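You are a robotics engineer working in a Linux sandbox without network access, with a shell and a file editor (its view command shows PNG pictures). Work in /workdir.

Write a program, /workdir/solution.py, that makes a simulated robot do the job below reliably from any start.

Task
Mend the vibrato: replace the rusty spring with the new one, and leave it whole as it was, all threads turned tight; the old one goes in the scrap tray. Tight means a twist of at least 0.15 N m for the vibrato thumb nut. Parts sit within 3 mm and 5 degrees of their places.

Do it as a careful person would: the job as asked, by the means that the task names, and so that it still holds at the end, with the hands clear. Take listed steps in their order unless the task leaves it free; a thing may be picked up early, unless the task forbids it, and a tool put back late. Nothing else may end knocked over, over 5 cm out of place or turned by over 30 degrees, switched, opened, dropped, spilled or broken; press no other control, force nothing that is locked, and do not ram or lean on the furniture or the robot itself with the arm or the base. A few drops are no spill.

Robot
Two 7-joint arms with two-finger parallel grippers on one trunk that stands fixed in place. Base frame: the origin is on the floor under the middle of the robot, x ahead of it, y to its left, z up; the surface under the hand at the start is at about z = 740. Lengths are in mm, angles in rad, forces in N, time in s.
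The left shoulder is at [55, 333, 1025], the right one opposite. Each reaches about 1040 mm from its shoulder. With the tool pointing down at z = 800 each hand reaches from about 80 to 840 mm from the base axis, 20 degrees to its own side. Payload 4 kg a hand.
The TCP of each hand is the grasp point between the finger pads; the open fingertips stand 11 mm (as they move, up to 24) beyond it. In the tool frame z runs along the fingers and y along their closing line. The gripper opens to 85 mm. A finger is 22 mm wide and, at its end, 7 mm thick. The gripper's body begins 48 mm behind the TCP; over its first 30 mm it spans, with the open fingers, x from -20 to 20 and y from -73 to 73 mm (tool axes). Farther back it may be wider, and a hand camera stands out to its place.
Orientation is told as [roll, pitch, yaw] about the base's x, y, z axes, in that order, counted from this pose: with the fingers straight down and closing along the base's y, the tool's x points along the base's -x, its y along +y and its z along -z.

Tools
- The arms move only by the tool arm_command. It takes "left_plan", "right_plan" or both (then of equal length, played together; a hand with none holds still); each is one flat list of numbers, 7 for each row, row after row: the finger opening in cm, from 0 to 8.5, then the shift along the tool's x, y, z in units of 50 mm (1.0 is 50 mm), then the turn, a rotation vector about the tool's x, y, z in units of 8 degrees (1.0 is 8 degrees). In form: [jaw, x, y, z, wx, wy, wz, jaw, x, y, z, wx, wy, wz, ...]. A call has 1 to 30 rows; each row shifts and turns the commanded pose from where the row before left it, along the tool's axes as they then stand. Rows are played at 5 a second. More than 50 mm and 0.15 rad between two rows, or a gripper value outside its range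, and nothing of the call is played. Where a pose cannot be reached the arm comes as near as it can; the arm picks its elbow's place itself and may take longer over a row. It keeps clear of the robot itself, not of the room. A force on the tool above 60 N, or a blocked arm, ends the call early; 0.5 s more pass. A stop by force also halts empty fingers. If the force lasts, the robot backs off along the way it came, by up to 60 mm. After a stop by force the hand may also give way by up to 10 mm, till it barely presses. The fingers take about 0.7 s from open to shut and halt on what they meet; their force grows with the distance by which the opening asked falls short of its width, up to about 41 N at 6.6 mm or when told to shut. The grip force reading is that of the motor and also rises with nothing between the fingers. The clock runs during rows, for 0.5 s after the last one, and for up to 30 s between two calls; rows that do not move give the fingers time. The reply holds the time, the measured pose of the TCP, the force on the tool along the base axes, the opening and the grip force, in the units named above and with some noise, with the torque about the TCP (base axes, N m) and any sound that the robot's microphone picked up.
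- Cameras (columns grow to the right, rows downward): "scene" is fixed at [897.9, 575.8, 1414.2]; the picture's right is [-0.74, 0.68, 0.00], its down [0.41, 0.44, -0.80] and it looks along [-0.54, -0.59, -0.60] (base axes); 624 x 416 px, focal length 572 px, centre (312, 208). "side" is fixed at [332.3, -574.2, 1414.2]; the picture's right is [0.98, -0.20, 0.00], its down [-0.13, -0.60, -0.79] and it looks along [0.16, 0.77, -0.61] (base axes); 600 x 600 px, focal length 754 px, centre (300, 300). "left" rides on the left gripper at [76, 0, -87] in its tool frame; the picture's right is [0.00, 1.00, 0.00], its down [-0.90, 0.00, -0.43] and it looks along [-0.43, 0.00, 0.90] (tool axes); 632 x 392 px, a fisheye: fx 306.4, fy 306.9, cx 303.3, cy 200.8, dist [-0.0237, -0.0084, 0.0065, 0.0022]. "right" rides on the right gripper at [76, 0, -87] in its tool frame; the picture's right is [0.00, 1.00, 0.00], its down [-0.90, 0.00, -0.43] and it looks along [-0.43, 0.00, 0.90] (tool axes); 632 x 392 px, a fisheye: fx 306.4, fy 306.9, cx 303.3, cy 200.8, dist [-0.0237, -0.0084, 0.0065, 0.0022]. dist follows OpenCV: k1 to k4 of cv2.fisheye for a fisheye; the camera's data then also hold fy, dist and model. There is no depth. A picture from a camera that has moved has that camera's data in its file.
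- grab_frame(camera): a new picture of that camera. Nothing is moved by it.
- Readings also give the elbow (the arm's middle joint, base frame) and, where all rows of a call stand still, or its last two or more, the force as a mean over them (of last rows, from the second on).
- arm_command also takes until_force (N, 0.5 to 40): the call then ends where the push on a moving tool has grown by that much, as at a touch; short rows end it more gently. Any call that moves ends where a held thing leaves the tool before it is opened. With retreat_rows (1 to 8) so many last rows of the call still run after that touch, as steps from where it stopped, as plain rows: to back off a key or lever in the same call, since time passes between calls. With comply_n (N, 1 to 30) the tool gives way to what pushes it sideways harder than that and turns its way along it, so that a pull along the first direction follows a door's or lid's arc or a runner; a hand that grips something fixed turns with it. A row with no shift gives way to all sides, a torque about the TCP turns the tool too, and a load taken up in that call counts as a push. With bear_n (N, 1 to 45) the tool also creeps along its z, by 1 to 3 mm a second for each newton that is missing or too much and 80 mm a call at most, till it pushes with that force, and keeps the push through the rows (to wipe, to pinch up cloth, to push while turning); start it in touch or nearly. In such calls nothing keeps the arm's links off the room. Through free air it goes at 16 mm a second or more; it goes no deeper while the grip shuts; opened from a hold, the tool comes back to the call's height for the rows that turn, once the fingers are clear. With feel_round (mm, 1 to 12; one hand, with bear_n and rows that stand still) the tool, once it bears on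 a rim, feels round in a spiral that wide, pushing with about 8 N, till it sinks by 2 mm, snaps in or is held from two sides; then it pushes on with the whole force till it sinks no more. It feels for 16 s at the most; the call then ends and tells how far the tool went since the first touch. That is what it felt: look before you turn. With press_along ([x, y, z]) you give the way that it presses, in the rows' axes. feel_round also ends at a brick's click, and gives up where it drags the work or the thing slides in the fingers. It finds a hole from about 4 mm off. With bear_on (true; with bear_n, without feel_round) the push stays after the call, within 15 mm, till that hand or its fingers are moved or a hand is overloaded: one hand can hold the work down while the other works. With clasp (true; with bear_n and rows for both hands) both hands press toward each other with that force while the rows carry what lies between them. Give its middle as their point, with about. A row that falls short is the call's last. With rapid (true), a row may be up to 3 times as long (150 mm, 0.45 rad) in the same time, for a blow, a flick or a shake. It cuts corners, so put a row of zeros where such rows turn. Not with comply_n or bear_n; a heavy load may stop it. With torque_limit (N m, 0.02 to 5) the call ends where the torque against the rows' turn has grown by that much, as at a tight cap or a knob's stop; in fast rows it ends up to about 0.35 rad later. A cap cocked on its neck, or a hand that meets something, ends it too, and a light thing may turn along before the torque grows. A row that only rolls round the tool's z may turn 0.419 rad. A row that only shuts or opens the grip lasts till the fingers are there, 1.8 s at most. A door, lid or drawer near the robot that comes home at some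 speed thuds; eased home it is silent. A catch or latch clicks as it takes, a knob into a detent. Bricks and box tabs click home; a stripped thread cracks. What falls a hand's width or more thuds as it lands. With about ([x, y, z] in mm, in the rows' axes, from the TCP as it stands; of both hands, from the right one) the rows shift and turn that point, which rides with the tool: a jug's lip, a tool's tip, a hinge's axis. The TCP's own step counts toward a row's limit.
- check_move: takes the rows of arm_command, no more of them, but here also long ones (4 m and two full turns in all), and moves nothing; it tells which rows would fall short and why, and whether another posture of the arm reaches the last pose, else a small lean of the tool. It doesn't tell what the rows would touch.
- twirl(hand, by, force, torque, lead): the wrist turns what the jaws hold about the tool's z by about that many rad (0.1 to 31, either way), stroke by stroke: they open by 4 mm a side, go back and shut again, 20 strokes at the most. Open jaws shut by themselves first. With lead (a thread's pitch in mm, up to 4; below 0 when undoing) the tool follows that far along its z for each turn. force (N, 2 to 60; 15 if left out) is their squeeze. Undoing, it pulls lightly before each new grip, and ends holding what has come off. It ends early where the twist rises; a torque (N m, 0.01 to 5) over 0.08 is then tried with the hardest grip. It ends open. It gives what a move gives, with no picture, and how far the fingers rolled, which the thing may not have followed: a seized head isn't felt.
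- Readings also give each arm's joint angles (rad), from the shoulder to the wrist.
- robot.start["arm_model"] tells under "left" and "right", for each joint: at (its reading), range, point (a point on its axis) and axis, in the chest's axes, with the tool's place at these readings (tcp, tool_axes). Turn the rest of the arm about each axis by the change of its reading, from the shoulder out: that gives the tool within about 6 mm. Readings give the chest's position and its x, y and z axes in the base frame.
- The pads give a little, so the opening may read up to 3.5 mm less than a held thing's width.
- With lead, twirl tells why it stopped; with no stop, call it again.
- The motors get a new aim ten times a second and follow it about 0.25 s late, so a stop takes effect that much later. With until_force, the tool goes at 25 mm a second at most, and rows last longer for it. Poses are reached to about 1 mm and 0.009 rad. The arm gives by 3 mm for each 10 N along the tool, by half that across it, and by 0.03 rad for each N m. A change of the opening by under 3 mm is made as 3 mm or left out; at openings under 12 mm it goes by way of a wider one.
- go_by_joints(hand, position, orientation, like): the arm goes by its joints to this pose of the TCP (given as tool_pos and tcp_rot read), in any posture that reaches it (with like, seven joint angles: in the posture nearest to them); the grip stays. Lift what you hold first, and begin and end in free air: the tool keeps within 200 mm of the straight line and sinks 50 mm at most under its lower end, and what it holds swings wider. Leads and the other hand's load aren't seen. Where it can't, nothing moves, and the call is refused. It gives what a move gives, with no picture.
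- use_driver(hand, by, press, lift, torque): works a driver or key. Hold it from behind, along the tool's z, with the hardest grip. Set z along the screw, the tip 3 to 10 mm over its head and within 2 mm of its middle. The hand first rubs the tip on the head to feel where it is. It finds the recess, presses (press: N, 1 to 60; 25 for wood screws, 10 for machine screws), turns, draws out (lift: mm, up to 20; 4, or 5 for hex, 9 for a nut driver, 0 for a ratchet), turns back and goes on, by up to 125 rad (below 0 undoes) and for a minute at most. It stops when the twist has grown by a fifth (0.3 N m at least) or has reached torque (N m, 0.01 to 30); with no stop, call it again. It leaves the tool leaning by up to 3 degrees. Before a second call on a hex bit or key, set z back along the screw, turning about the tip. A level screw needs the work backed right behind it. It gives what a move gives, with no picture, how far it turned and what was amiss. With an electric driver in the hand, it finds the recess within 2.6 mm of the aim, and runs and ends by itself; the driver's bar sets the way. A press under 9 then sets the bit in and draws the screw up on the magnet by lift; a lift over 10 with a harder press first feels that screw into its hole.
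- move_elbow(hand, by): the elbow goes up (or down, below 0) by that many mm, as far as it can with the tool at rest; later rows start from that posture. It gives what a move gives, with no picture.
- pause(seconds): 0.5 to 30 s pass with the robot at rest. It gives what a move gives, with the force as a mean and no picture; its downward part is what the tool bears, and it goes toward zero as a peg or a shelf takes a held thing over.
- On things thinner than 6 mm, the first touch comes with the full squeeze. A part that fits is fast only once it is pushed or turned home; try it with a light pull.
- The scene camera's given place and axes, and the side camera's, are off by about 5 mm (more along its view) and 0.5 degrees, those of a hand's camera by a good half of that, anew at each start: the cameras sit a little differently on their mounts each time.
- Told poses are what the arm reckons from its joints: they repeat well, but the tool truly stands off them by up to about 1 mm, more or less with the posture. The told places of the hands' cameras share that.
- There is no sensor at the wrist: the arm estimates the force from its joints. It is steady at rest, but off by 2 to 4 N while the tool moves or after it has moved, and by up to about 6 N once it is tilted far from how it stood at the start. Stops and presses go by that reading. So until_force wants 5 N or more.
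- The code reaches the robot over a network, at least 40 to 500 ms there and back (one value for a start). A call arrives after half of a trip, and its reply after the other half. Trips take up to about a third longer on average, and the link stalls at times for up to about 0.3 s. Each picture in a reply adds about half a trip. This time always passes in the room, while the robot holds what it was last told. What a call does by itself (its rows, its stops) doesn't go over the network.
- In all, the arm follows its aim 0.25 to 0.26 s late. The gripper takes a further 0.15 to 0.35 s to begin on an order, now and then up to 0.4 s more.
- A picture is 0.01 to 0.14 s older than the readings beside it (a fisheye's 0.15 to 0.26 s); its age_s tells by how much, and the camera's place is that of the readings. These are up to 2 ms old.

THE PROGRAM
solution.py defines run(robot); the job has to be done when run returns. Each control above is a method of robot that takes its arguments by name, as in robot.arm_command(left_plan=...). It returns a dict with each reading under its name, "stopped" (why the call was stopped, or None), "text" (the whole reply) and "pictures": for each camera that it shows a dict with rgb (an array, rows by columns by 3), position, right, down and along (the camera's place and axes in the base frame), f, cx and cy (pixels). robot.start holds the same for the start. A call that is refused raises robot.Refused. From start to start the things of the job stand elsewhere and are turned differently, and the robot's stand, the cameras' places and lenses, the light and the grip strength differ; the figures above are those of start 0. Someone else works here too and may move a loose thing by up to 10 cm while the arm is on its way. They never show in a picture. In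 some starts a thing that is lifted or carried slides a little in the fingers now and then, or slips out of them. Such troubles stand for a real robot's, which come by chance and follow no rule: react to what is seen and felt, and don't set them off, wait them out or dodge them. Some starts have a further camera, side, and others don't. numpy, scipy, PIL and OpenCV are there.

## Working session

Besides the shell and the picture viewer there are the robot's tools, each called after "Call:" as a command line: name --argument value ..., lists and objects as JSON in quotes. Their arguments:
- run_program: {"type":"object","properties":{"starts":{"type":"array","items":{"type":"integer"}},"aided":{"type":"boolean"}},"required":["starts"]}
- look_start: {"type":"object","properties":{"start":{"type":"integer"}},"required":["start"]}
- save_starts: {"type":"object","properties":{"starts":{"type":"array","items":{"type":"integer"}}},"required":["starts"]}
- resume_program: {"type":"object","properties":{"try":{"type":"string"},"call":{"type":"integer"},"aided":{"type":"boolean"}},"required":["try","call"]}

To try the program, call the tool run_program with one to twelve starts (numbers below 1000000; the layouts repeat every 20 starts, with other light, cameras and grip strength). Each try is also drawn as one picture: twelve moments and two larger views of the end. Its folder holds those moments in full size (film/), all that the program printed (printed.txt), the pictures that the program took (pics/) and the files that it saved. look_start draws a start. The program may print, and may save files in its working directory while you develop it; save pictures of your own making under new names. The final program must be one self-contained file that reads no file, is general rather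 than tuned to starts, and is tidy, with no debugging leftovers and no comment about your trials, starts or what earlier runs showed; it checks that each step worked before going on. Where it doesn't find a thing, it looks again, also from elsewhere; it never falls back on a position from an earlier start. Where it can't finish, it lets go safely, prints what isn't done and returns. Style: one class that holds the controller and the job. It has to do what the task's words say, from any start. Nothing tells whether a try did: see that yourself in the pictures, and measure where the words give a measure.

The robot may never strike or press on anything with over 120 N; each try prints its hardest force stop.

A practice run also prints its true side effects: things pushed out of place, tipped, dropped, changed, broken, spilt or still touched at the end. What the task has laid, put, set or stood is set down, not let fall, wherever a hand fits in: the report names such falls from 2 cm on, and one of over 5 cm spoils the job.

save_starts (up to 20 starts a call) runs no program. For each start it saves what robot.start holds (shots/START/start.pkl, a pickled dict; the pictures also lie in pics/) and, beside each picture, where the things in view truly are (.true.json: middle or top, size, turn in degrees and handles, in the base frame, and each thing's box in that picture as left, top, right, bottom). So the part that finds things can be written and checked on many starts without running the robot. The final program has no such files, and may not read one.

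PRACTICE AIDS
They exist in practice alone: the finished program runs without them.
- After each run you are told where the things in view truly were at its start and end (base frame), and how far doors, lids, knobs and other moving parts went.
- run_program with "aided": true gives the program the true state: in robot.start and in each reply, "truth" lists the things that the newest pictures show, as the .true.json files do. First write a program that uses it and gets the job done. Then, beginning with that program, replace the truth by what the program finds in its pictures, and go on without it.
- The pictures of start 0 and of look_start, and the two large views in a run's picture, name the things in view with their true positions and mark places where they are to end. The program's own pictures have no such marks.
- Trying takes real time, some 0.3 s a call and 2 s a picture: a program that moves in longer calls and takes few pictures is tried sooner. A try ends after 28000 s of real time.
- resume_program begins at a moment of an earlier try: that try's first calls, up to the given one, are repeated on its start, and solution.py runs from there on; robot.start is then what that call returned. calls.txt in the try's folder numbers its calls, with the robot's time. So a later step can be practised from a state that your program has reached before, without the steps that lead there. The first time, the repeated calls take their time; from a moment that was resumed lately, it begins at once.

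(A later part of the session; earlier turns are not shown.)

```bash
cd /workdir/dev && sed -n 1,420p sol.py
```

```text
"""Mend the vibrato: swap its rusty spring for the new one and tighten it again.

The right hand does the work and its camera does the seeing. The left hand is
a rest under the tail of the handle, which tips over once the nut is loose.

A pose is [x, y, z, yaw, pitch, roll] in the base frame (mm, rad). A hand's own
z points from the fingers to the wrist, its camera sits on its -x side. The
vibrato's own frame lies on the mat under the stud, with x toward the tail.
"""
from collections import Counter
from itertools import product
from types import SimpleNamespace

import cv2
import numpy as np
from scipy.spatial.transform import Rotation

X, Y, Z, YAW, PITCH, ROLL = range(6)
QUARTER = np.pi / 2


# ---------------------------------------------------------------- geometry

def wrap(angle, period=2 * np.pi):
    return (angle + period / 2) % period - period / 2


def ramp(value, zero, one):
    return np.clip((value - zero) / (one - zero), 0, 1)


def make_pose(position, yaw=0.0, pitch=0.0):
    return np.array([*position, yaw, pitch, 0.0], float)


def axes(pose):
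    (cy, cp, cr), (sy, sp, sr) = np.cos(pose[3:]), np.sin(pose[3:])
    return np.array([[cy * cp, cy * sp * sr - sy * cr, cy * sp * cr + sy * sr],
                     [sy * cp, sy * sp * sr + cy * cr, sy * sp * cr - cy * sr],
                     [-sp, cp * sr, cp * cr]])


def to_base(pose, points):
    return np.asarray(points, float) @ axes(pose).T + pose[:3]


def to_own(pose, points):
    return (np.asarray(points, float) - pose[:3]) @ axes(pose)


def shifted(pose, x=0.0, y=0.0, z=0.0, yaw=0.0, pitch=0.0, roll=0.0):
    """The pose moved along its own axes and turned further."""
    return np.r_[to_base(pose, (x, y, z)), pose[3:] + (yaw, pitch, roll)]


def raised(pose, by):
    return pose + (0, 0, by, 0, 0, 0)


def apart(a, b):
    return float(np.hypot(a[X] - b[X], a[Y] - b[Y]))


def slab(x, y, half_x, half_y, corner, heights):
    """Points round a rectangle with rounded corners, at each of the heights."""
    turn = (np.arange(32) + 0.5) * np.pi / 16
    ring = np.c_[np.cos(turn), np.sin(turn)]
    ring = np.sign(ring) * (half_x - corner, half_y - corner) + ring * corner + (x, y)
    return np.vstack([np.c_[ring, np.full(32, z)] for z in heights])


def cylinder(radius, height, x=0.0, y=0.0):
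    return slab(x, y, radius, radius, radius, (-height / 2, height / 2))


def arcs(z, *parts):
    """A flat ring of points through arcs, each given as x, y, radius, first and last angle in degrees."""
    return np.array([(x + radius * np.cos(turn), y + radius * np.sin(turn), z)
                     for x, y, radius, *ends in parts for turn in np.radians(np.linspace(*ends, 12))])


def outline(points, pose, eye):
    """Points along the outline of a flat ring or a convex body as the eye sees it; those just behind; just ahead."""
    if np.ptp(points[:, Z]) > 0:
        world = to_base(pose, points)
        flat = (world[:, :2] - eye[:2]) / np.maximum(eye[Z] - world[:, 2:], 1.0)
        points = points[cv2.convexHull((1000 * flat).astype(np.float32), returnPoints=False)[:, 0]]
    ring = np.vstack([points, points[0]])
    run = np.r_[0, np.cumsum(np.linalg.norm(np.diff(ring, axis=0), axis=1))]
    at = np.linspace(0, run[-1], max(48, int(run[-1] / 4)), endpoint=False)
    return [np.column_stack([np.interp(at + lead, run, c, period=run[-1]) for c in ring.T]) for lead in (0, -0.7, 0.7)]


def edge_offsets(image, pixels, normals, reach):
    """Where the image falls most steeply along each normal; whether it does at all; whether the place is in sight."""
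    steps = np.arange(-reach - 1.5, reach + 1.6, 0.5)
    grid = (pixels[:, None] + normals[:, None] * steps[:, None]).astype(np.float32)
    profile = cv2.remap(image, grid[..., 0], grid[..., 1], cv2.INTER_LINEAR, borderValue=np.nan)
    slope = np.nan_to_num(profile[:, :-4] - profile[:, 4:], nan=-1.0)
    best = (slope * (1 - 0.5 * (steps[2:-2] / (reach + 1)) ** 2))[:, 1:-1].argmax(axis=1) + 1
    before, peak, after = (slope[np.arange(len(best)), best + i] for i in (-1, 0, 1))
    between = np.clip(0.25 * (before - after) / np.minimum(before - 2 * peak + after, -1e-6), -0.5, 0.5)
    in_sight = np.isfinite(profile[:, np.abs(steps) <= 3]).all(axis=1)
    return steps[best + 2] + between, in_sight & (peak > 12), in_sight


def solid(image):
    """The feature without cracks, thin lines and small holes."""
    small, large = (cv2.getStructuringElement(cv2.MORPH_ELLIPSE, (size, size)) for size in (5, 7))
    clean = cv2.morphologyEx(cv2.morphologyEx(np.nan_to_num(image), cv2.MORPH_CLOSE, large), cv2.MORPH_OPEN, small)
    _, holes, stats, _ = cv2.connectedComponentsWithStats((clean < 50).astype(np.uint8), connectivity=4)
    clean[(holes > 0) & (stats[holes, cv2.CC_STAT_AREA] < 2000)] = 100
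    return np.where(np.isnan(image), np.nan, cv2.morphologyEx(clean, cv2.MORPH_OPEN, large))


def finger_reach(jaw):
    """How far the fingertips stand beyond the TCP at this opening."""
    return 57.15 * np.sqrt(1 - (0.656 - (85 - jaw) / 114.3) ** 2) - 33.1


def finger_points(jaw, side):
    tip, face = -finger_reach(jaw), jaw / 2
    profile = [(11, face, tip), (11, face + 7, tip), (11, face, tip + 16), (11, face + 13, tip + 16),
               (11, face, tip + 34), (11, face + 14, tip + 34), (14, face + 32, tip + 42),
               (20, min(face + 38, 73), tip + 56), (20, 70, 66), (20, 8, 45)]
    return np.array([(k * half, side * y, z) for half, y, z in profile for k in (-1, 0, 1)])


def fingertips(jaw):
    """Points on and just round the ends of the fingers."""
    return np.array([(x, side * (jaw / 2 + y), -finger_reach(jaw))
                     for x, y, side in product((-15, -5, 5, 15), (2, 11), (-1, 1))])


def hand_points(jaw):
    """Points on the fingers, the camera and the wrist."""
    body = [(-63, 15, 89), (-89, 15, 77), (-100, 15, 102), (66, 20, 77), (38, 30, 62), (-38, 30, 62), (-78, 48, 147)]
    body += [(x, 35, z) for x in (-45, 45) for z in (120, 200, 280, 350)]
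    body = [(x, k * y, z) for x, y, z in body for k in (-1, 0, 1)]
    return np.vstack([finger_points(jaw, -1), finger_points(jaw, 1), body])


# ------------------------------------------------- the things, by their size

TABLE_Z = 740.0
BOARD_HEIGHT = 13.0
STUD_TOP = 81.0
THREAD_LENGTH, THREAD_PITCH = 7.0, 1.0
TRAY_FLOOR, TRAY_RIM = 4.0, 26.0
MAT_COLOUR = np.array([0.837, 1.0, 1.203])

# Convex pieces, each with the picture feature that is high inside it.
SLOTS = [slab(-65, y, 12.9, 4.8, 4.7, (36,)) for y in (-46, -26, -6)]
VIBRATO = [(slab(5, -26, 99.9, 59.9, 1, (4, 28.6)), "warm"), (slab(-12.9, -26, 75.2, 44.2, 13, (36,)), "bright"),
           *[(slot, "dark") for slot in SLOTS]]
NUT_IN_PLACE = [(slab(0, 0, 11, 11, 11, (83, 84)), "cool")]
# Boxes: x, y, half length, half width, top. Parts can lie on the first two.
VIBRATO_BOXES = [(5, -26, 100, 60, 30), (-13, -26, 75, 44, 36), (-33, -34, 10, 32, 55), (50, -28, 10, 38, 55),
                 (-34, 1, 8, 8, 76), (0, 0, 4, 4, STUD_TOP)]
REST_BOXES = [(165, 0, 40, 36, 100), (330, 0, 150, 75, 260)]
TRAY_WALLS = [(k * 52, 0, 3, 43, TRAY_RIM) for k in (-1, 1)] + [(0, k * 40, 55, 3, TRAY_RIM) for k in (-1, 1)]

NUT, HANDLE, CAP, OLD, NEW, TRAY = "thumb nut", "handle", "spring cap", "rusty spring", "new spring", "scrap tray"
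# width: between the fingers; level: of its underside when on the stud; grip: where it is held, along its own x.
THINGS = {
    NUT: SimpleNamespace(pieces=[cylinder(11, 11)], colour="pale grey", width=21.5, height=12, level=74, grip=0),
    CAP: SimpleNamespace(pieces=[cylinder(14, 5.5)], colour="dark grey", width=28, height=6, level=62, grip=0),
    OLD: SimpleNamespace(pieces=[cylinder(12, 26)], colour="rust", width=24, height=26, level=36, grip=0),
    NEW: SimpleNamespace(pieces=[cylinder(12, 26)], colour="grey", width=24, height=26, level=36, grip=0),
    HANDLE: SimpleNamespace(pieces=[slab(-21, 1, 20.5, 9, 7, (-3, 3)), cylinder(12, 6), slab(73, 0, 64, 8, 7, (-3, 3))],
                            colour="brass", width=15, height=6, level=68, grip=35),
    TRAY: SimpleNamespace(pieces=[slab(0, 0, 55, 42.5, 7, (-13, 13))], colour="red", height=26, grip=0),
}
# Where parts are best laid aside, in the vibrato's frame.
BERTHS = {HANDLE: (70, 98), NUT: (-58, 85), CAP: (-125, 20)}
HANDLE_TAIL = slab(100, 0, 22, 2, 1, (3,))
HANDLE_FACE = arcs(3, (128, 0, 9, -114, 114), (0, 0, 12, 36, 127), (-34, 2, 7.5, 92, 268), (0, 0, 12, 228, 324))

# ------------------------------------------------------------------ the robot

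TOOL_AXES = np.diag([-1.0, 1.0, -1.0])
WRIST = (0, 0, 310)
NEAREST, REACH = 190.0, 722.0
# Where each hand waits: position, yaw and the arm's joint angles.
STANDBY = {"left": ([400, 430, 1100], QUARTER, [-1.2, 0.7, -1.6, 1.6, 0.6, 1.6, 1.2]),
           "right": ([400, -200, 1100], 0.0, [-0.1, 0.25, -0.6, 1.5, 0.15, 1.5, 2.6])}
REST_PITCH = np.radians(65)
MAX_TILT = np.radians(45)
SAG = np.radians(14)
IN_LINE, NEARLY_IN_LINE = np.radians([1.9, 3.3])
STROKE = 3 * QUARTER
TOUCH, PULL = 6.0, 5.2
TWIST = 0.25

CELL = 2.0
GRID = np.stack(np.meshgrid(np.arange(100, 900, CELL), np.arange(-600, 600, CELL)), axis=-1)


class VibratoMender:
    """InterruptedError means that a step has to be taken again, RuntimeError that the job cannot go on."""

    def __init__(self, robot):
        self.robot = robot
        self.reading = dict(robot.start)
        self.aim = {hand: self.measured(hand) for hand in ("left", "right")}
        self.jaw = {hand: min(self.reading[hand + "_grip_width"], 85.0) for hand in self.aim}
        self.shoulder = np.add(self.reading["chest position"], robot.start["arm_model"]["right"]["point"][1])
        self.mount = np.zeros(6)        # how the right camera truly sits: shift and turn in its own axes
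        self.gains = np.ones(3)         # what takes the colour cast out of its pictures
        self.site = None                # the vibrato's pose
        self.board = None               # the work board as a box
        self.rest = None                # the vibrato's pose that the left hand has been set for
        self.stack = [OLD, CAP, HANDLE, NUT]
        self.loose = {}                 # where things lie, or have a place kept for them
        self.held = None
        self.failures = []              # where the part that is sought was not found after all
        self.bumps = []                 # where the fingertips came down on something as they reached for it
        self.regrasps = Counter()       # how often each part was set down for a better grasp
        self.nut_axis = None            # which way the top of a lying nut points, if known
        self.nut_rise = 0.0             # how far the nut has been turned up its thread
        self.bare_mat = np.zeros(GRID.shape[:2], bool)
        self.low_ground = np.zeros(GRID.shape[:2], bool)
        self.wall_distance = np.full(GRID.shape[:2], 1000.0)

    # ------------------------------------------------------------- moving

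    def measured(self, hand="right"):
        return np.array([*self.reading[hand + "_tool_pos"], *self.reading[hand + "_tcp_rot"][::-1]], float)

    def wrist_angle(self, goal):
        """The right wrist's last joint, with the elbow straight up, after turning straight to the goal's yaw."""
        now, then = (pose[YAW] + np.pi - np.arctan2(*(to_base(pose, WRIST) - self.shoulder)[1::-1])
                     for pose in (self.aim["right"], goal))
        joint = self.reading["right_joint angles"][6]
        return joint + wrap(now - joint) + then - now

    def unwound(self, goal):
        """The same pose, with the whole turns in its yaw that keep the right wrist within its range."""
        angle = self.wrist_angle(goal)
        return goal + (0, 0, 0, wrap(angle) - angle, 0, 0)

    def stretch(self, pose):
        return np.linalg.norm(to_base(pose, WRIST) - self.shoulder)

    def reachable(self, goal):
        return self.stretch(goal) < REACH and abs(wrap(self.wrist_angle(goal))) < 2.85 - abs(goal[PITCH])

    @staticmethod
    def rows(start, goal, jaw, step, most=np.inf):
        """The rows of a plan for a straight move."""
        way = goal - start
        length = np.linalg.norm(way[:3])
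        only_rolls = length < 3 and np.abs([*start[PITCH:], *goal[PITCH:]]).max() < 1e-6
        needed = max(length / step, np.linalg.norm(way[3:]) / (0.4 if only_rolls else 0.14))
        count = int(np.clip(np.ceil(needed), 1, most))
        frames = [axes(start + way * i / count) @ TOOL_AXES for i in range(count + 1)]
        return [[jaw / 10, *(way[:3] @ a / count / 50), *(Rotation.from_matrix(a.T @ b).as_rotvec() / np.radians(8))]
                for a, b in zip(frames, frames[1:])]

    def move(self, goal=None, jaw=None, hand="right", step=45.0, wait=0, loaded=False, via=(), **options):
        """Go straight to a pose. Tells whether the hand got there without a stop."""
        start = self.aim[hand]
        goal = start if goal is None else np.array(goal, float)
        self.jaw[hand] = self.jaw[hand] if jaw is None else jaw
        path = [start, *via] + [goal] * (1 + wait)
        rows = [row for a, b in zip(path, path[1:]) for row in self.rows(a, b, self.jaw[hand], step)]
        for first in range(0, len(rows), 30):
            plan = [float(value) for row in rows[first:first + 30] for value in row]
            self.reading.update(self.robot.arm_command(**{hand + "_plan": plan}, **options))
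            stopped, short = self.reading["stopped"], "out of reach" in self.reading["text"]
            if stopped or short:
                break
        here = self.measured(hand)
        here[YAW] = goal[YAW] + wrap(here[YAW] - goal[YAW])
        way, error = goal - start, here - goal
        if stopped and not short and "row's line" in stopped and np.abs(way[3:]).max() < 0.02:
            self.aim[hand] = start + way * ((here - start)[:3] @ way[:3]) / max(way[:3] @ way[:3], 1e-9)
        elif stopped or short:
            self.aim[hand] = here
        elif loaded:
            self.aim[hand] = goal
        else:
            slack = np.array([0.6, 0.6, 0.6, 0.012, 0.012, 0.012])
            self.aim[hand] = goal + error - np.clip(error, -slack, slack)
        self.check_still_held()
        return not (stopped or short)

    def check_still_held(self):
        """Notice a part that has slipped out. Over the stud it has most likely fallen onto it."""
        if self.held and self.reading["right_grip_width"] < self.held.width - 3.5:
            name, pose = self.held.name, self.held_pose(self.measured())
            self.held = self.nut_axis = None
            if name not in self.stack and apart(pose, self.site) < 5:
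                self.stack.append(name)
                self.nut_rise = THREAD_LENGTH
            elif name not in self.stack:
                self.loose[name] = pose
            self.move(jaw=self.jaw["right"] + 16, wait=5)
            raise InterruptedError(f"the {name} slipped out of the fingers")

    def lower(self, goal, step=1.5, expected=None):
        """Sink until something is touched, and give the height of the touch, or None if the goal is reached.

        The force reading wanders, so a touch counts only where it was expected or when it is felt twice.
        """
        last = None
        for _ in range(8):
            unstopped = self.move(goal, step=step, until_force=TOUCH, loaded=True)
            height = self.measured()[Z]
            if unstopped:
                return height if height > goal[Z] + 2 else None
            if (expected is not None and height < expected + 1.2) or (last is not None and last - height < 0.8):
                break
            last, step = height, 1.0
        return height

    def route(self, start, goal, jaw):
        """The turning points of a way that clears everything: straight, or round a corner if that is much better."""
        def along(points):
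            return [pose for a, b in zip(points, points[1:])
                    for pose in np.linspace(a, b, 2 + int(apart(a, b) / 6 + np.abs(b - a)[3:].sum() / 0.06))]

        body, boxes = self.right_hand_points(jaw), self.obstacles()
        corners = [(goal[X], start[Y]), (start[X], goal[Y]), (min(start[X], goal[X]) - 80, start[Y])]
        routes = []
        for corner in [[]] + [[np.r_[place, start[Z:]]] for place in corners]:
            route = np.array([start, *corner, goal])
            route[:, Z] = 0.0
            route[:, Z] = max(self.headroom(to_base(pose, body), boxes) for pose in along(route))
            route[[0, -1], Z] = np.maximum(route[0, Z], (start[Z], goal[Z]))
            too_far = max(0.0, max(self.stretch(pose) for pose in along(route)) - REACH - 10)
            routes.append((route[:, Z].mean() + 30 * len(corner) + 20 * too_far, route))
            if routes[0][0] < max(start[Z], goal[Z]) + 30:
                break
        return min(routes, key=lambda option: option[0])[1]

    def travel(self, goal, jaw=None):
        """Bring the right hand to a pose: up, across and down. A wrist that has flipped over is righted first."""
        if self.reading["right_joint angles"][5] < 0 and not self.held:
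            self.rise()
            self.stand_by("right", self.jaw["right"])
        here, goal = self.aim["right"], self.unwound(goal)
        jaw = self.jaw["right"] if jaw is None else jaw
        step = 25.0 if self.held else 45.0
        if apart(here, goal) > 3 or np.abs(goal - here)[3:].max() > 0.05:
            first, *others = self.route(here, goal, max(jaw, self.jaw["right"]))
            if first[Z] > here[Z] + 1 and not self.move(first, step=step) and self.reading["stopped"]:
                raise InterruptedError("the right hand was held back as it rose")
            for pose in others:
                if np.abs(pose - goal).max() > 1:
                    self.move_fully(pose, jaw, step=step)
        self.move_fully(self.unwound(goal), jaw, step=step, wait=1)

    def move_fully(self, goal, jaw=None, hand="right", **options):
        if not self.move(goal, jaw, hand, **options):
            raise InterruptedError(f"the {hand} hand did not get where it was sent")

    def rise(self):
        self.move(raised(self.aim["right"], max(0, self.site[Z] + 190 - self.aim["right"][Z])))

    def stand_by(self, hand, jaw):
        """Bring an arm into a posture that leaves its joints room for the work."""
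        position, yaw, posture = STANDBY[hand]
        for shift in ((0, 0, 0), (-50, 0, 60), (40, 0, 80)):
            place = np.add(position, shift).tolist()
            self.move(make_pose(place, self.aim[hand][YAW]), jaw, hand)
            try:
                self.reading.update(self.robot.go_by_joints(hand=hand, position=place, orientation=[0, 0, yaw],
                                                            like=posture))
            except self.robot.Refused:
                continue
            self.aim[hand] = self.measured(hand)
            return

    # ------------------------------------------------------ what stands where

    def on_stud(self, name):
        return raised(self.site, THINGS[name].level + THINGS[name].height / 2)

    def where(self, name):
        return self.on_stud(name) if name in self.stack else self.loose.get(name)

    def held_pose(self, hand):
        return shifted(hand, *self.held.offset, yaw=self.held.yaw, pitch=self.held.pitch)

    def right_hand_points(self, jaw):
        points = hand_points(jaw)
        if self.held:
            points = np.vstack([points, to_base(self.held_pose(np.zeros(6)), self.body(self.held.name))])
        return points

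    @staticmethod
    def body(name):
        points = np.vstack(THINGS[name].pieces)[::2]
        spine = [(x, y, -3) for x in range(-20, 125, 8) for y in (-8, 8)] if name == HANDLE else [(0, 0, 0)]
        return np.vstack([points, spine])

    @staticmethod
    def boxes(pose, sizes):
        """Rows of x, y, yaw, half length, half width and top in the base frame."""
        return [(*to_base(pose, (x, y, 0))[:2], pose[YAW], a, b, pose[Z] + top) for x, y, a, b, top in sizes]

    @staticmethod
    def distances(points, boxes):
        """Level distance from each point to each box, below zero inside it."""
        x, y, yaw, a, b, _ = np.transpose(boxes)
        dx, dy = points[:, :1] - x, points[:, 1:2] - y
        along = np.abs(dx * np.cos(yaw) + dy * np.sin(yaw)) - a
        across = np.abs(dy * np.cos(yaw) - dx * np.sin(yaw)) - b
        return np.hypot(np.maximum(along, 0), np.maximum(across, 0)) + np.minimum(np.maximum(along, across), 0)

    def floors(self, with_things=True):
        floors = [(0, 0, 0, 1e4, 1e4, self.site[Z] - BOARD_HEIGHT), self.board]
        if with_things:
            floors += self.boxes(self.site, VIBRATO_BOXES[:2])
            if TRAY in self.loose:
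                floors += self.boxes(raised(self.loose[TRAY], -TRAY_RIM / 2), [(0, 0, 52, 40, TRAY_FLOOR)])
        return np.array(floors)

    def support(self, position, with_things=True):
```

```bash
cd /workdir/dev && sed -n 420,800p sol.py
```

```text
    def support(self, position, with_things=True):
        """The height of what a thing with its middle here rests on; so near an edge it can only be on top."""
        floors = self.floors(with_things)
        return floors[self.distances(position[None], floors)[0] < 6, 5].max()

    def obstacles(self, but=None, margin=0.0):
        boxes = [*self.floors(), *self.boxes(self.site, VIBRATO_BOXES[2:])]
        if self.rest is not None:
            boxes += self.boxes(self.rest, REST_BOXES)
        for name in {*self.stack, *self.loose} - {but}:
            pose = self.where(name)
            if name == TRAY:
                boxes += self.boxes(raised(pose, -TRAY_RIM / 2), TRAY_WALLS)
            else:
                boxes += self.boxes_round(name, pose, margin if name in self.loose else 0)
        return np.array(boxes)

    def boxes_round(self, name, pose, margin=0.0):
        level, sizes = make_pose(pose[:3], pose[YAW]), []
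        for piece in THINGS[name].pieces:
            points = to_own(level, to_base(pose, piece))
            low, high = points.min(axis=0), points.max(axis=0)
            sizes.append((*(low + high)[:2] / 2, *((high - low)[:2] / 2 + margin), high[Z]))
        return self.boxes(level, sizes)

    def distance_map(self, boxes):
        return self.distances(GRID.reshape(-1, 2), boxes).min(axis=1).reshape(GRID.shape[:2])

    @staticmethod
    def cells(points):
        index = np.round((points[:, :2] - GRID[0, 0]) / CELL).astype(int)
        return tuple(np.clip(index[:, ::-1], 0, np.subtract(GRID.shape[:2], 1)).T)

    def gap(self, points, boxes):
        """Least level distance from the points to whatever stands higher than they do."""
        to_boxes = np.where(points[:, 2:] < boxes[:, 5], self.distances(points, boxes), np.inf)
        height = points[:, Z] - self.site[Z] + BOARD_HEIGHT
        to_leaflet = np.where(height < 275, self.wall_distance[self.cells(points)] + height / 3, np.inf)
        return min(to_boxes.min(), to_leaflet.min())

    def headroom(self, points, boxes):
        """How far the points have to be raised to pass over all that is known, and over any loose thing."""
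        tops = np.where(self.distances(points, boxes) < 4, boxes[:, 5], self.site[Z] + 30).max(axis=1)
        leaflet = self.site[Z] - BOARD_HEIGHT + np.minimum(3 * (4 - self.wall_distance[self.cells(points)]), 275)
        return (np.maximum(tops, leaflet) + 6 - points[:, Z]).max()

    # ------------------------------------------------------------- seeing

    @staticmethod
    def project(view, points, mount=None):
        mount = view.mount if mount is None else mount
        seen = ((points - view.eye) @ view.axes - mount[:3]) @ Rotation.from_rotvec(mount[3:]).as_matrix()
        radius = np.hypot(seen[..., 0], seen[..., 1]) + 1e-9
        angle = np.minimum(np.arctan2(radius, seen[..., 2]), 1.5)
        bent = angle * np.polyval([*view.bend[::-1], 1.0], angle ** 2) / radius
        return seen[..., :2] * bent[..., None] * view.focal + view.centre

    def covered(self, view, bodies, grow=0):
        """The pixels behind these convex bodies."""
        mask = np.zeros(view.light.shape, np.uint8)
        for points in bodies:
            edge = outline(points, np.zeros(6), view.eye)[0] if points[:, Z].max() < view.eye[Z] - 40 else points
            cv2.fillConvexPoly(mask, cv2.convexHull(np.round(self.project(view, edge)).astype(np.int32)), 1)
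        return cv2.dilate(mask, np.ones((2 * grow + 1, 2 * grow + 1), np.uint8)) > 0

    def true_colours(self, picture):
        """The picture without its colour cast, which is judged by the blue mat while the vibrato is surveyed."""
        rgb = cv2.GaussianBlur(picture["rgb"].astype(np.float32), (0, 0), 0.7)
        red, green, blue = cv2.split(rgb)
        mat = rgb[(blue > 1.22 * red) & (blue > green) & (blue > 70) & (blue < 245)]
        if self.board is None and len(mat) > 3000:
            self.gains = MAT_COLOUR / np.median(mat / (mat[:, 1:2] + 0.01), axis=0)
        return np.minimum(rgb * self.gains, 255).astype(np.float32)

    def make_view(self, picture, hand="right"):
        red, green, blue = cv2.split(self.true_colours(picture))
        light = red + green + blue + 30
        view = SimpleNamespace(
            eye=np.array(picture["position"]), axes=np.column_stack([picture[k] for k in ("right", "down", "along")]),
            focal=np.array([picture["f"], picture["fy"]]), centre=np.array([picture["cx"], picture["cy"]]),
            bend=picture["dist"], mount=self.mount if hand == "right" else np.zeros(6), light=light)
        other = "left" if hand == "right" else "right"
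        bodies = [to_base(self.measured(hand), finger_points(self.reading[hand + "_grip_width"], k)) for k in (-1, 1)]
        bodies.append(to_base(self.measured(hand), slab(0, 0, 24, 40, 2, (44, 60))))
        others = to_base(self.measured(other), hand_points(self.jaw[other]))
        others = others[(others - view.eye) @ view.axes[:, 2] > 20]
        rows, columns = np.indices(light.shape)
        view.hidden = (self.covered(view, bodies + ([others] if len(others) > 3 else []), grow=4)
                       | (np.hypot(columns - view.centre[0], rows - view.centre[1]) > 1.04 * view.focal[0]))

        warmth, redness = (red - blue) / light, (red - green) / light
        mat = ramp(warmth, -0.035, -0.07)
        table = ramp((green - (red + blue) / 2) / light, 0.012, 0.028) * ramp(redness, -0.01, -0.032)
        thing = (1 - mat) * (1 - table)
        no_glare = ramp(red / (cv2.dilate(red, np.ones((13, 13), np.uint8)) + 1), 0.6, 0.85)
        sample = mat >= min(0.9, mat.max())
        view.mat_light = np.median(light[sample])
        shade = light / view.mat_light
        pale = ramp(shade, 0.85, 1.1)
        no_shadow = np.maximum(pale, ramp(warmth - np.median(warmth[sample]), 0.075, 0.1))
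        grey = 100 * thing * no_shadow * ramp(warmth + 0.04 * ramp(shade, 1.3, 1.6), 0.10, 0.07)
        view.features = {
            "warm": red - blue, "cool": blue - red, "bright": green, "dark": -green,
            "mat": 100 * mat, "table": 100 * table,
            "grey": grey, "dark grey": grey * ramp(shade, 1.7, 1.3),
            "pale grey": grey if self.held else grey * pale * ramp(warmth, 0.06, 0.04),
            "brass": 100 * thing * ramp(redness, 0.125, 0.085) * ramp(red / view.mat_light, 0.2, 0.3)
                     * np.maximum(ramp(warmth, 0.05, 0.11), ramp(red / view.mat_light, 0.36, 0.48) * no_glare),
            "rust": 100 * ramp(warmth, 0.06, 0.14) * ramp(blue / view.mat_light, 0.34, 0.26)
                    * ramp(green - blue - (0.05 + 0.1 * ramp(shade, 0.5, 0.8)) * (red - blue), -1, 5),
            "red": 100 * ramp(redness, 0.16, 0.22)}
        for image in view.features.values():
            image[view.hidden] = np.nan
        return view

    def look(self):
        self.reading.update(self.robot.grab_frame(camera="right"))
        view = self.make_view(self.reading["pictures"]["right"])
        self.check_still_held()
        if self.board is not None and not self.held:
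            self.map_ground(view)
        return view

    def plan_view(self, view, image, height, every=1):
        """The image as it falls on the level plane at this height."""
        grid = GRID[::every, ::every]
        pixels = self.project(view, np.dstack([grid, np.full(grid.shape[:2], height)])).astype(np.float32)
        return cv2.remap(image, pixels[..., 0], pixels[..., 1], cv2.INTER_LINEAR, borderValue=np.nan)

    def map_ground(self, view):
        """Note where the mat is bare, and where the leaflet or something unseen may stand."""
        mat = self.plan_view(view, view.features["mat"], self.site[Z])
        table = self.plan_view(view, view.features["table"], self.site[Z] - BOARD_HEIGHT)
        steep = np.linalg.norm(GRID - view.eye[:2], axis=-1) < view.eye[Z] - self.site[Z]
        self.bare_mat = np.where(steep & np.isfinite(mat), mat > 50, self.bare_mat | (mat > 50) & ~self.low_ground)
        self.low_ground |= (mat > 50) | (table > 50)
        tall = ~self.low_ground & (GRID[..., X] > self.site[X]) & (self.distance_map([self.board]) > 0)
        core = cv2.distanceTransform(tall.astype(np.uint8), cv2.DIST_L2, 5) > 25
        tall = (tall & (cv2.distanceTransform((~core).astype(np.uint8), cv2.DIST_L2, 5) < 36)).astype(np.uint8)
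        self.wall_distance = CELL * (cv2.distanceTransform(1 - tall, cv2.DIST_L2, 5)
                                     - cv2.distanceTransform(tall, cv2.DIST_L2, 5))

    def fit(self, model, pose, views, free, reaches=(8, 5, 3, 3), calibrate=False):
        """Move a model until its outline lies on the pictures' edges. Gives the pose and the share of edges met."""
        free = [*free, *(range(6, 12) if calibrate else ()), 12]
        spread = np.array([15, 15, 15, 0.4, 0.4, 0.4, 4, 4, 4, 0.01, 0.01, 0.01, 0.4])[free]
        for reach in reaches:
            marks, in_sight = [], 0
            for view, (points, feature) in product(views, model):
                middle, behind, ahead = outline(points, pose, view.eye)
                pixels = self.project(view, to_base(pose, middle))
                along = self.project(view, to_base(pose, ahead)) - self.project(view, to_base(pose, behind))
                normals = along[:, ::-1] * (-1, 1) / (np.linalg.norm(along, axis=1, keepdims=True) + 1e-9)
                offsets, found, seen = edge_offsets(view.features[feature], pixels, normals, reach)
                near = view.focal[0] / np.linalg.norm(to_base(pose, points.mean(axis=0)) - view.eye)
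                marks.append((view, middle[found], (pixels + normals * offsets[:, None])[found], normals[found], near))
                in_sight += seen.sum()
            if sum(len(mark[1]) for mark in marks) < 8:
                return pose, 0.0

            def misses(change):
                moved, blur = shifted(pose, *change[:6]), np.clip(change[12], -1.5, 1.5)
                return blur + np.concatenate([
                    ((self.project(shot, to_base(moved, own), shot.mount + change[6:12]) - edge) * normal).sum(axis=1)
                    for shot, own, edge, normal, _ in marks])

            change = np.zeros(13)
            miss = misses(change)
            slope = np.column_stack([(misses(1e-3 * np.eye(13)[i]) - miss) / 1e-3 for i in free])
            pull = np.r_[np.zeros(6), self.mount, 0][free]
            for _ in range(6):
                weight = 1 / (1 + ((miss + slope @ change[free]) / (reach / 5)) ** 2)
                change[free] = -np.linalg.solve(slope.T @ (slope * weight[:, None]) + np.diag(spread ** -2.0),
                                                slope.T @ (miss * weight) + pull / spread ** 2)
            miss = misses(change)
            pose = shifted(pose, *change[:6])
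            self.mount += change[6:12]
        allowed = np.concatenate([np.full(len(mark[1]), max(1.1, 0.9 * mark[4])) for mark in marks])
        return pose, float((np.abs(miss) < allowed).sum() / max(in_sight, 14))

    # ------------------------------------------------- finding the vibrato

    def match(self, views, level, layers, boxes, pattern, allowed=True):
        """The level pose at which a pattern is best met, and how well.

        Each layer is a feature and its height. From the distances to the boxes, the pattern tells for each
        layer where the feature should be high and where low.
        """
        images = [sum(np.nan_to_num(self.plan_view(view, view.features[feature], level + height, 2) / 50 - 1)
                      for view in views) / len(views) for feature, height in layers]
        span = np.arange(-45, 46) * 2 * CELL
        around = np.stack(np.meshgrid(span, span), axis=-1).reshape(-1, 2)
        matches = []
        for yaw in np.radians(np.arange(0, 360, 3)):
            masks = pattern(*self.distances(around, self.boxes(make_pose((0, 0, 0), yaw), boxes)).T)
            kernels = [(high / high.sum() - low / low.sum()).reshape(len(span), -1) for high, low in masks]
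            score = allowed * sum(cv2.filter2D(image, -1, kernel.astype(np.float32), borderType=cv2.BORDER_CONSTANT)
                                  for image, kernel in zip(images, kernels)).ravel()
            matches.append((make_pose((*GRID[::2, ::2].reshape(-1, 2)[score.argmax()], level), yaw), score.max()))
        return max(matches, key=lambda match: match[1])

    def spot_vibrato(self, views):
        """Rough pose: a block on the mat, with the bright plate toward one end. None if there is none."""
        def pattern(block, plate):
            return ((block > 0) & (block < 24), (block < 0) & (block > -24)), (plate < 0, (plate > 0) & (block < 0))

        level = TABLE_Z + BOARD_HEIGHT if self.site is None else self.site[Z]
        pose, score = self.match(views, level, [("mat", 30), ("brass", 36)], VIBRATO_BOXES[:2], pattern)
        return pose if score > 0.9 else None

    def find_vibrato(self):
        views = [self.make_view(self.reading["pictures"][hand], hand) for hand in ("right", "left")]
        self.stand_by("left", 0)
        self.stand_by("right", 85)
        for position in (None, (420, -50, 1040), (420, 150, 1040), (420, -250, 1040)):
            if position:
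                self.move(self.unwound(make_pose(position)), wait=1)
                views = [self.look()]
            for view in views:
                self.site = self.spot_vibrato([view])
                if self.site is not None:
                    return
        raise RuntimeError("the vibrato is nowhere to be seen")

    def survey(self):
        """Look at the vibrato from four sides, which also tells how the camera sits on the hand."""
        for _ in range(4):
            views = []
            sides = [(-20, -20, 1), (15, -25, 0), (10, 0, 3), (0, 0, 2)]
            hands = [self.unwound(shifted(self.site, x, y, 150, yaw=-k * QUARTER + 2 * QUARTER)) for x, y, k in sides]
            for hand in sorted(hands, key=lambda pose: -pose[YAW]):
                self.move(hand, 85, wait=1)
                views.append(self.look())
            rough = self.spot_vibrato(views)
            if rough is None:
                rough = self.spot_vibrato(views[-1:])
            if rough is not None:
                self.mount[:] = 0
                self.site, share = self.fit(VIBRATO + NUT_IN_PLACE, rough, views, (X, Y, Z, YAW),
                                            (12, 8, 5, 3, 3), calibrate=True)
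                if share > 0.7:
                    return views
        raise RuntimeError("the vibrato could not be measured")

    def measure_nut_top(self, first_try=3.0):
        """Touch the top of the nut with the fingertips and give its height."""
        nominal = raised(self.site, THINGS[NUT].level + THINGS[NUT].height + finger_reach(12))
        nominal[YAW] = self.aim["right"][YAW]
        self.move_fully(raised(nominal, 25), 12, wait=1)
        self.move(raised(nominal, first_try), step=4, until_force=10)
        height = self.lower(raised(nominal, -14), step=1.0)
        self.move_fully(raised(nominal, 40))
        if height is None:
            raise InterruptedError("the nut is not where it was seen")
        return height - finger_reach(self.reading["right_grip_width"])

    def take_stock(self):
        """Measure the vibrato and the board, and make sure that the new spring and the tray are there."""
        views = self.survey()
        level = self.measure_nut_top(first_try=12.0) - THINGS[NUT].level - THINGS[NUT].height
        self.mount[:3] += (0, 0, level - self.site[Z]) @ views[0].axes
        self.site[Z] = level
        self.move_fully(self.unwound(shifted(self.site, 0, 0, 190)), 85)
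        self.move_fully(self.unwound(shifted(self.site, -90, 0, 190)), wait=1)
        views.append(self.look())
        self.site, _ = self.fit(VIBRATO + NUT_IN_PLACE, self.site, views, (X, Y, YAW), (5, 3, 3), calibrate=True)

        mat = np.any([self.plan_view(view, view.features["mat"], level) > 50 for view in views], axis=0)
        mat = cv2.morphologyEx(mat.astype(np.uint8), cv2.MORPH_OPEN, np.ones((5, 5), np.uint8))
        _, labels, stats, _ = cv2.connectedComponentsWithStats(mat)
        mat = GRID[labels == 1 + stats[1:, cv2.CC_STAT_AREA].argmax()]
        centre, size, angle = cv2.minAreaRect(mat.astype(np.float32))
        self.board = (*centre, np.radians(angle), size[0] / 2 + 4, size[1] / 2 + 4, level)
        for view in views:
            self.map_ground(view)
        for name in (TRAY, NEW):
            seen = [found for view in views[-2:] for found in self.detect(name, view)]
            self.loose[name] = max(seen, key=lambda found: found[1])[0] if seen else self.find(name)

    def check_vibrato(self):
        """Measure the vibrato again and keep the rest under its handle. Tells whether both have stayed put."""
        for attempt in range(4):
            view = self.look()
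            for start in (self.site, None):
                start = self.spot_vibrato([view]) if start is None else start
                if start is None:
                    continue
                site, share = self.fit(VIBRATO, start, [view], (X, Y, YAW))
                if share > 0.6:
                    site[YAW] = self.site[YAW] + wrap(site[YAW] - self.site[YAW])
                    moved, self.site = apart(site, self.site), site
                    if self.rest is not None and apart(shifted(site, 130), shifted(self.rest, 130)) < 5:
                        return moved < 2.5
                    self.set_rest()
                    return False
            self.travel(shifted(self.site, 0, 0, 150 + 15 * attempt))
        raise RuntimeError("the vibrato is no longer to be seen")

    # ------------------------------------------------ finding loose things

    def model(self, name, view):
        """The thing's shape, with a feature made for it in this view: its colour, less what only looks like it."""
        image = view.features[THINGS[name].colour].copy()
        fixed = [to_base(self.site, slab(x, y, a - 3, b, 1, (top - 14, top))) for x, y, a, b, top in VIBRATO_BOXES[2:]]
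        fixed += [to_base(self.on_stud(other), piece) for other in self.stack if other != HANDLE
                  for piece in THINGS[other].pieces]
        if name == HANDLE:
            image[self.covered(view, fixed + [to_base(self.site, slab(-12.9, -26, 76, 45, 13, (30, 36)))], 2)] = np.nan
        elif "grey" in THINGS[name].colour:
            brass = [to_base(self.site, VIBRATO[0][0])]
            if self.where(HANDLE) is not None:
                brass += [to_base(self.where(HANDLE), piece) for piece in THINGS[HANDLE].pieces]
            image[self.covered(view, brass, grow=3) & (view.light > 1.75 * view.mat_light)] = 0
            image[self.covered(view, fixed, grow=1)] = np.nan
        view.features[name] = image if name == HANDLE else solid(image)
        return [(HANDLE_FACE if name == HANDLE else THINGS[name].pieces[0], name)]

    def resting(self, name, seen, view, yaw, pitch):
        """The pose of a thing that rests on something and whose middle lies on the ray to the seen point."""
        half = THINGS[name].width / 2 if pitch else THINGS[name].height / 2
        for floor in np.unique(self.floors(name != TRAY)[:, 5])[::-1]:
            position = view.eye + (seen - view.eye) * (floor + half - view.eye[Z]) / (seen[Z] - view.eye[Z])
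            if self.support(position, name != TRAY) >= floor:
                break
        return make_pose(position, yaw, pitch)

    def detect(self, name, view):
        """All that may be this thing in the view, as (pose, share of its outline that is met), the best first."""
        thing, model = THINGS[name], self.model(name, view)
        height = self.site[Z] + thing.height / 2
        mask = (self.plan_view(view, view.features[name], height) > 50).astype(np.uint8)
        thinnest = {OLD: 5, NEW: 5, CAP: 1}.get(name, 3)
        mask = cv2.morphologyEx(mask, cv2.MORPH_OPEN, np.ones((thinnest, thinnest)))
        near_ground = cv2.dilate(self.low_ground.astype(np.uint8), np.ones((21, 21), np.uint8)) > 0
        area = {HANDLE: 2900, TRAY: 9300}.get(name) or np.pi * thing.width ** 2 / 4
        diagonal = np.linalg.norm(np.ptp(np.vstack(thing.pieces), axis=0)[[X, Z]])
        taken = self.covered(view, [to_base(self.site, slot) for slot in SLOTS]
                             + [to_base(self.loose[other], piece) for other in self.loose.keys() - {name, TRAY}
                                for piece in THINGS[other].pieces])
        found = []
        for contour in cv2.findContours(mask, cv2.RETR_EXTERNAL, cv2.CHAIN_APPROX_NONE)[0]:
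            points = GRID[contour[:, 0, 1], contour[:, 0, 0]].astype(np.float32)
            centre, size, angle = cv2.minAreaRect(points)
            seen = np.array([*centre, height])
            cell = self.cells(seen[None])
            on_board = self.distances(seen[None], [self.board])[0, 0] < 20
            if not 0.2 * area < cv2.contourArea(points) + 2 * len(points) < 5 * area or max(size) > 2 * diagonal:
                continue
            if not (on_board or near_ground[cell][0]) or self.wall_distance[cell][0] < 0 or seen[X] < NEAREST:
                continue
            yaw = np.radians(angle) + (QUARTER if size[1] > size[0] else 0)
            if name == HANDLE:
                starts = [shifted(self.resting(name, seen, view, yaw + turn, 0), -48) for turn in (0, np.pi)]
            elif name == TRAY:
                starts = [self.resting(name, seen, view, yaw + turn, 0) for turn in (0, QUARTER)]
            else:
                starts = [self.resting(name, seen, view, 0, 0)]
                starts += [self.resting(name, seen, view, k * np.pi / 6, QUARTER) for k in range(6)]
            fits = [self.fit_resting(name, model, start, view, (14, 8, 5, 3, 3)) for start in starts]
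            pose, share = max(fits, key=lambda fit: fit[1] + (self.coils_agree(fit[0], view) if name in (OLD, NEW)
                                                              else -0.08 * fit[0][PITCH]))
            shape = self.covered(view, [to_base(pose, piece) for piece in thing.pieces])
            if share > 0.4 and view.hidden[shape].mean() < 0.25 and taken[shape].mean() < 0.55:
                found.append((pose, share))
        return sorted(found, key=lambda fit: -fit[1])

    def coils_agree(self, pose, view):
        """How much the stripes in the picture speak for a spring that lies so, rather than for one that stands."""
        if pose[PITCH] == 0:
            return 0.0
        span = np.arange(-9, 9.1, 0.5)
        patch = np.dstack([*np.meshgrid(span, span), np.full((len(span), len(span)), 9)])
        pixels = self.project(view, to_base(make_pose(pose[:3], pose[YAW]), patch)).astype(np.float32)
        stripes = cv2.remap(view.light, *cv2.split(pixels), cv2.INTER_LINEAR)
        across, along = np.square(np.gradient(stripes)).sum(axis=(1, 2))
        return (along - across) / (along + across + 1) - 0.4

    def fit_resting(self, name, model, pose, view, reaches=(8, 5, 3, 3), free=(X, Y)):
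        """Fit a thing that keeps its height and its lean."""
        (points, feature), = model
        lying = abs(np.sin(pose[PITCH])) > 0.9
```

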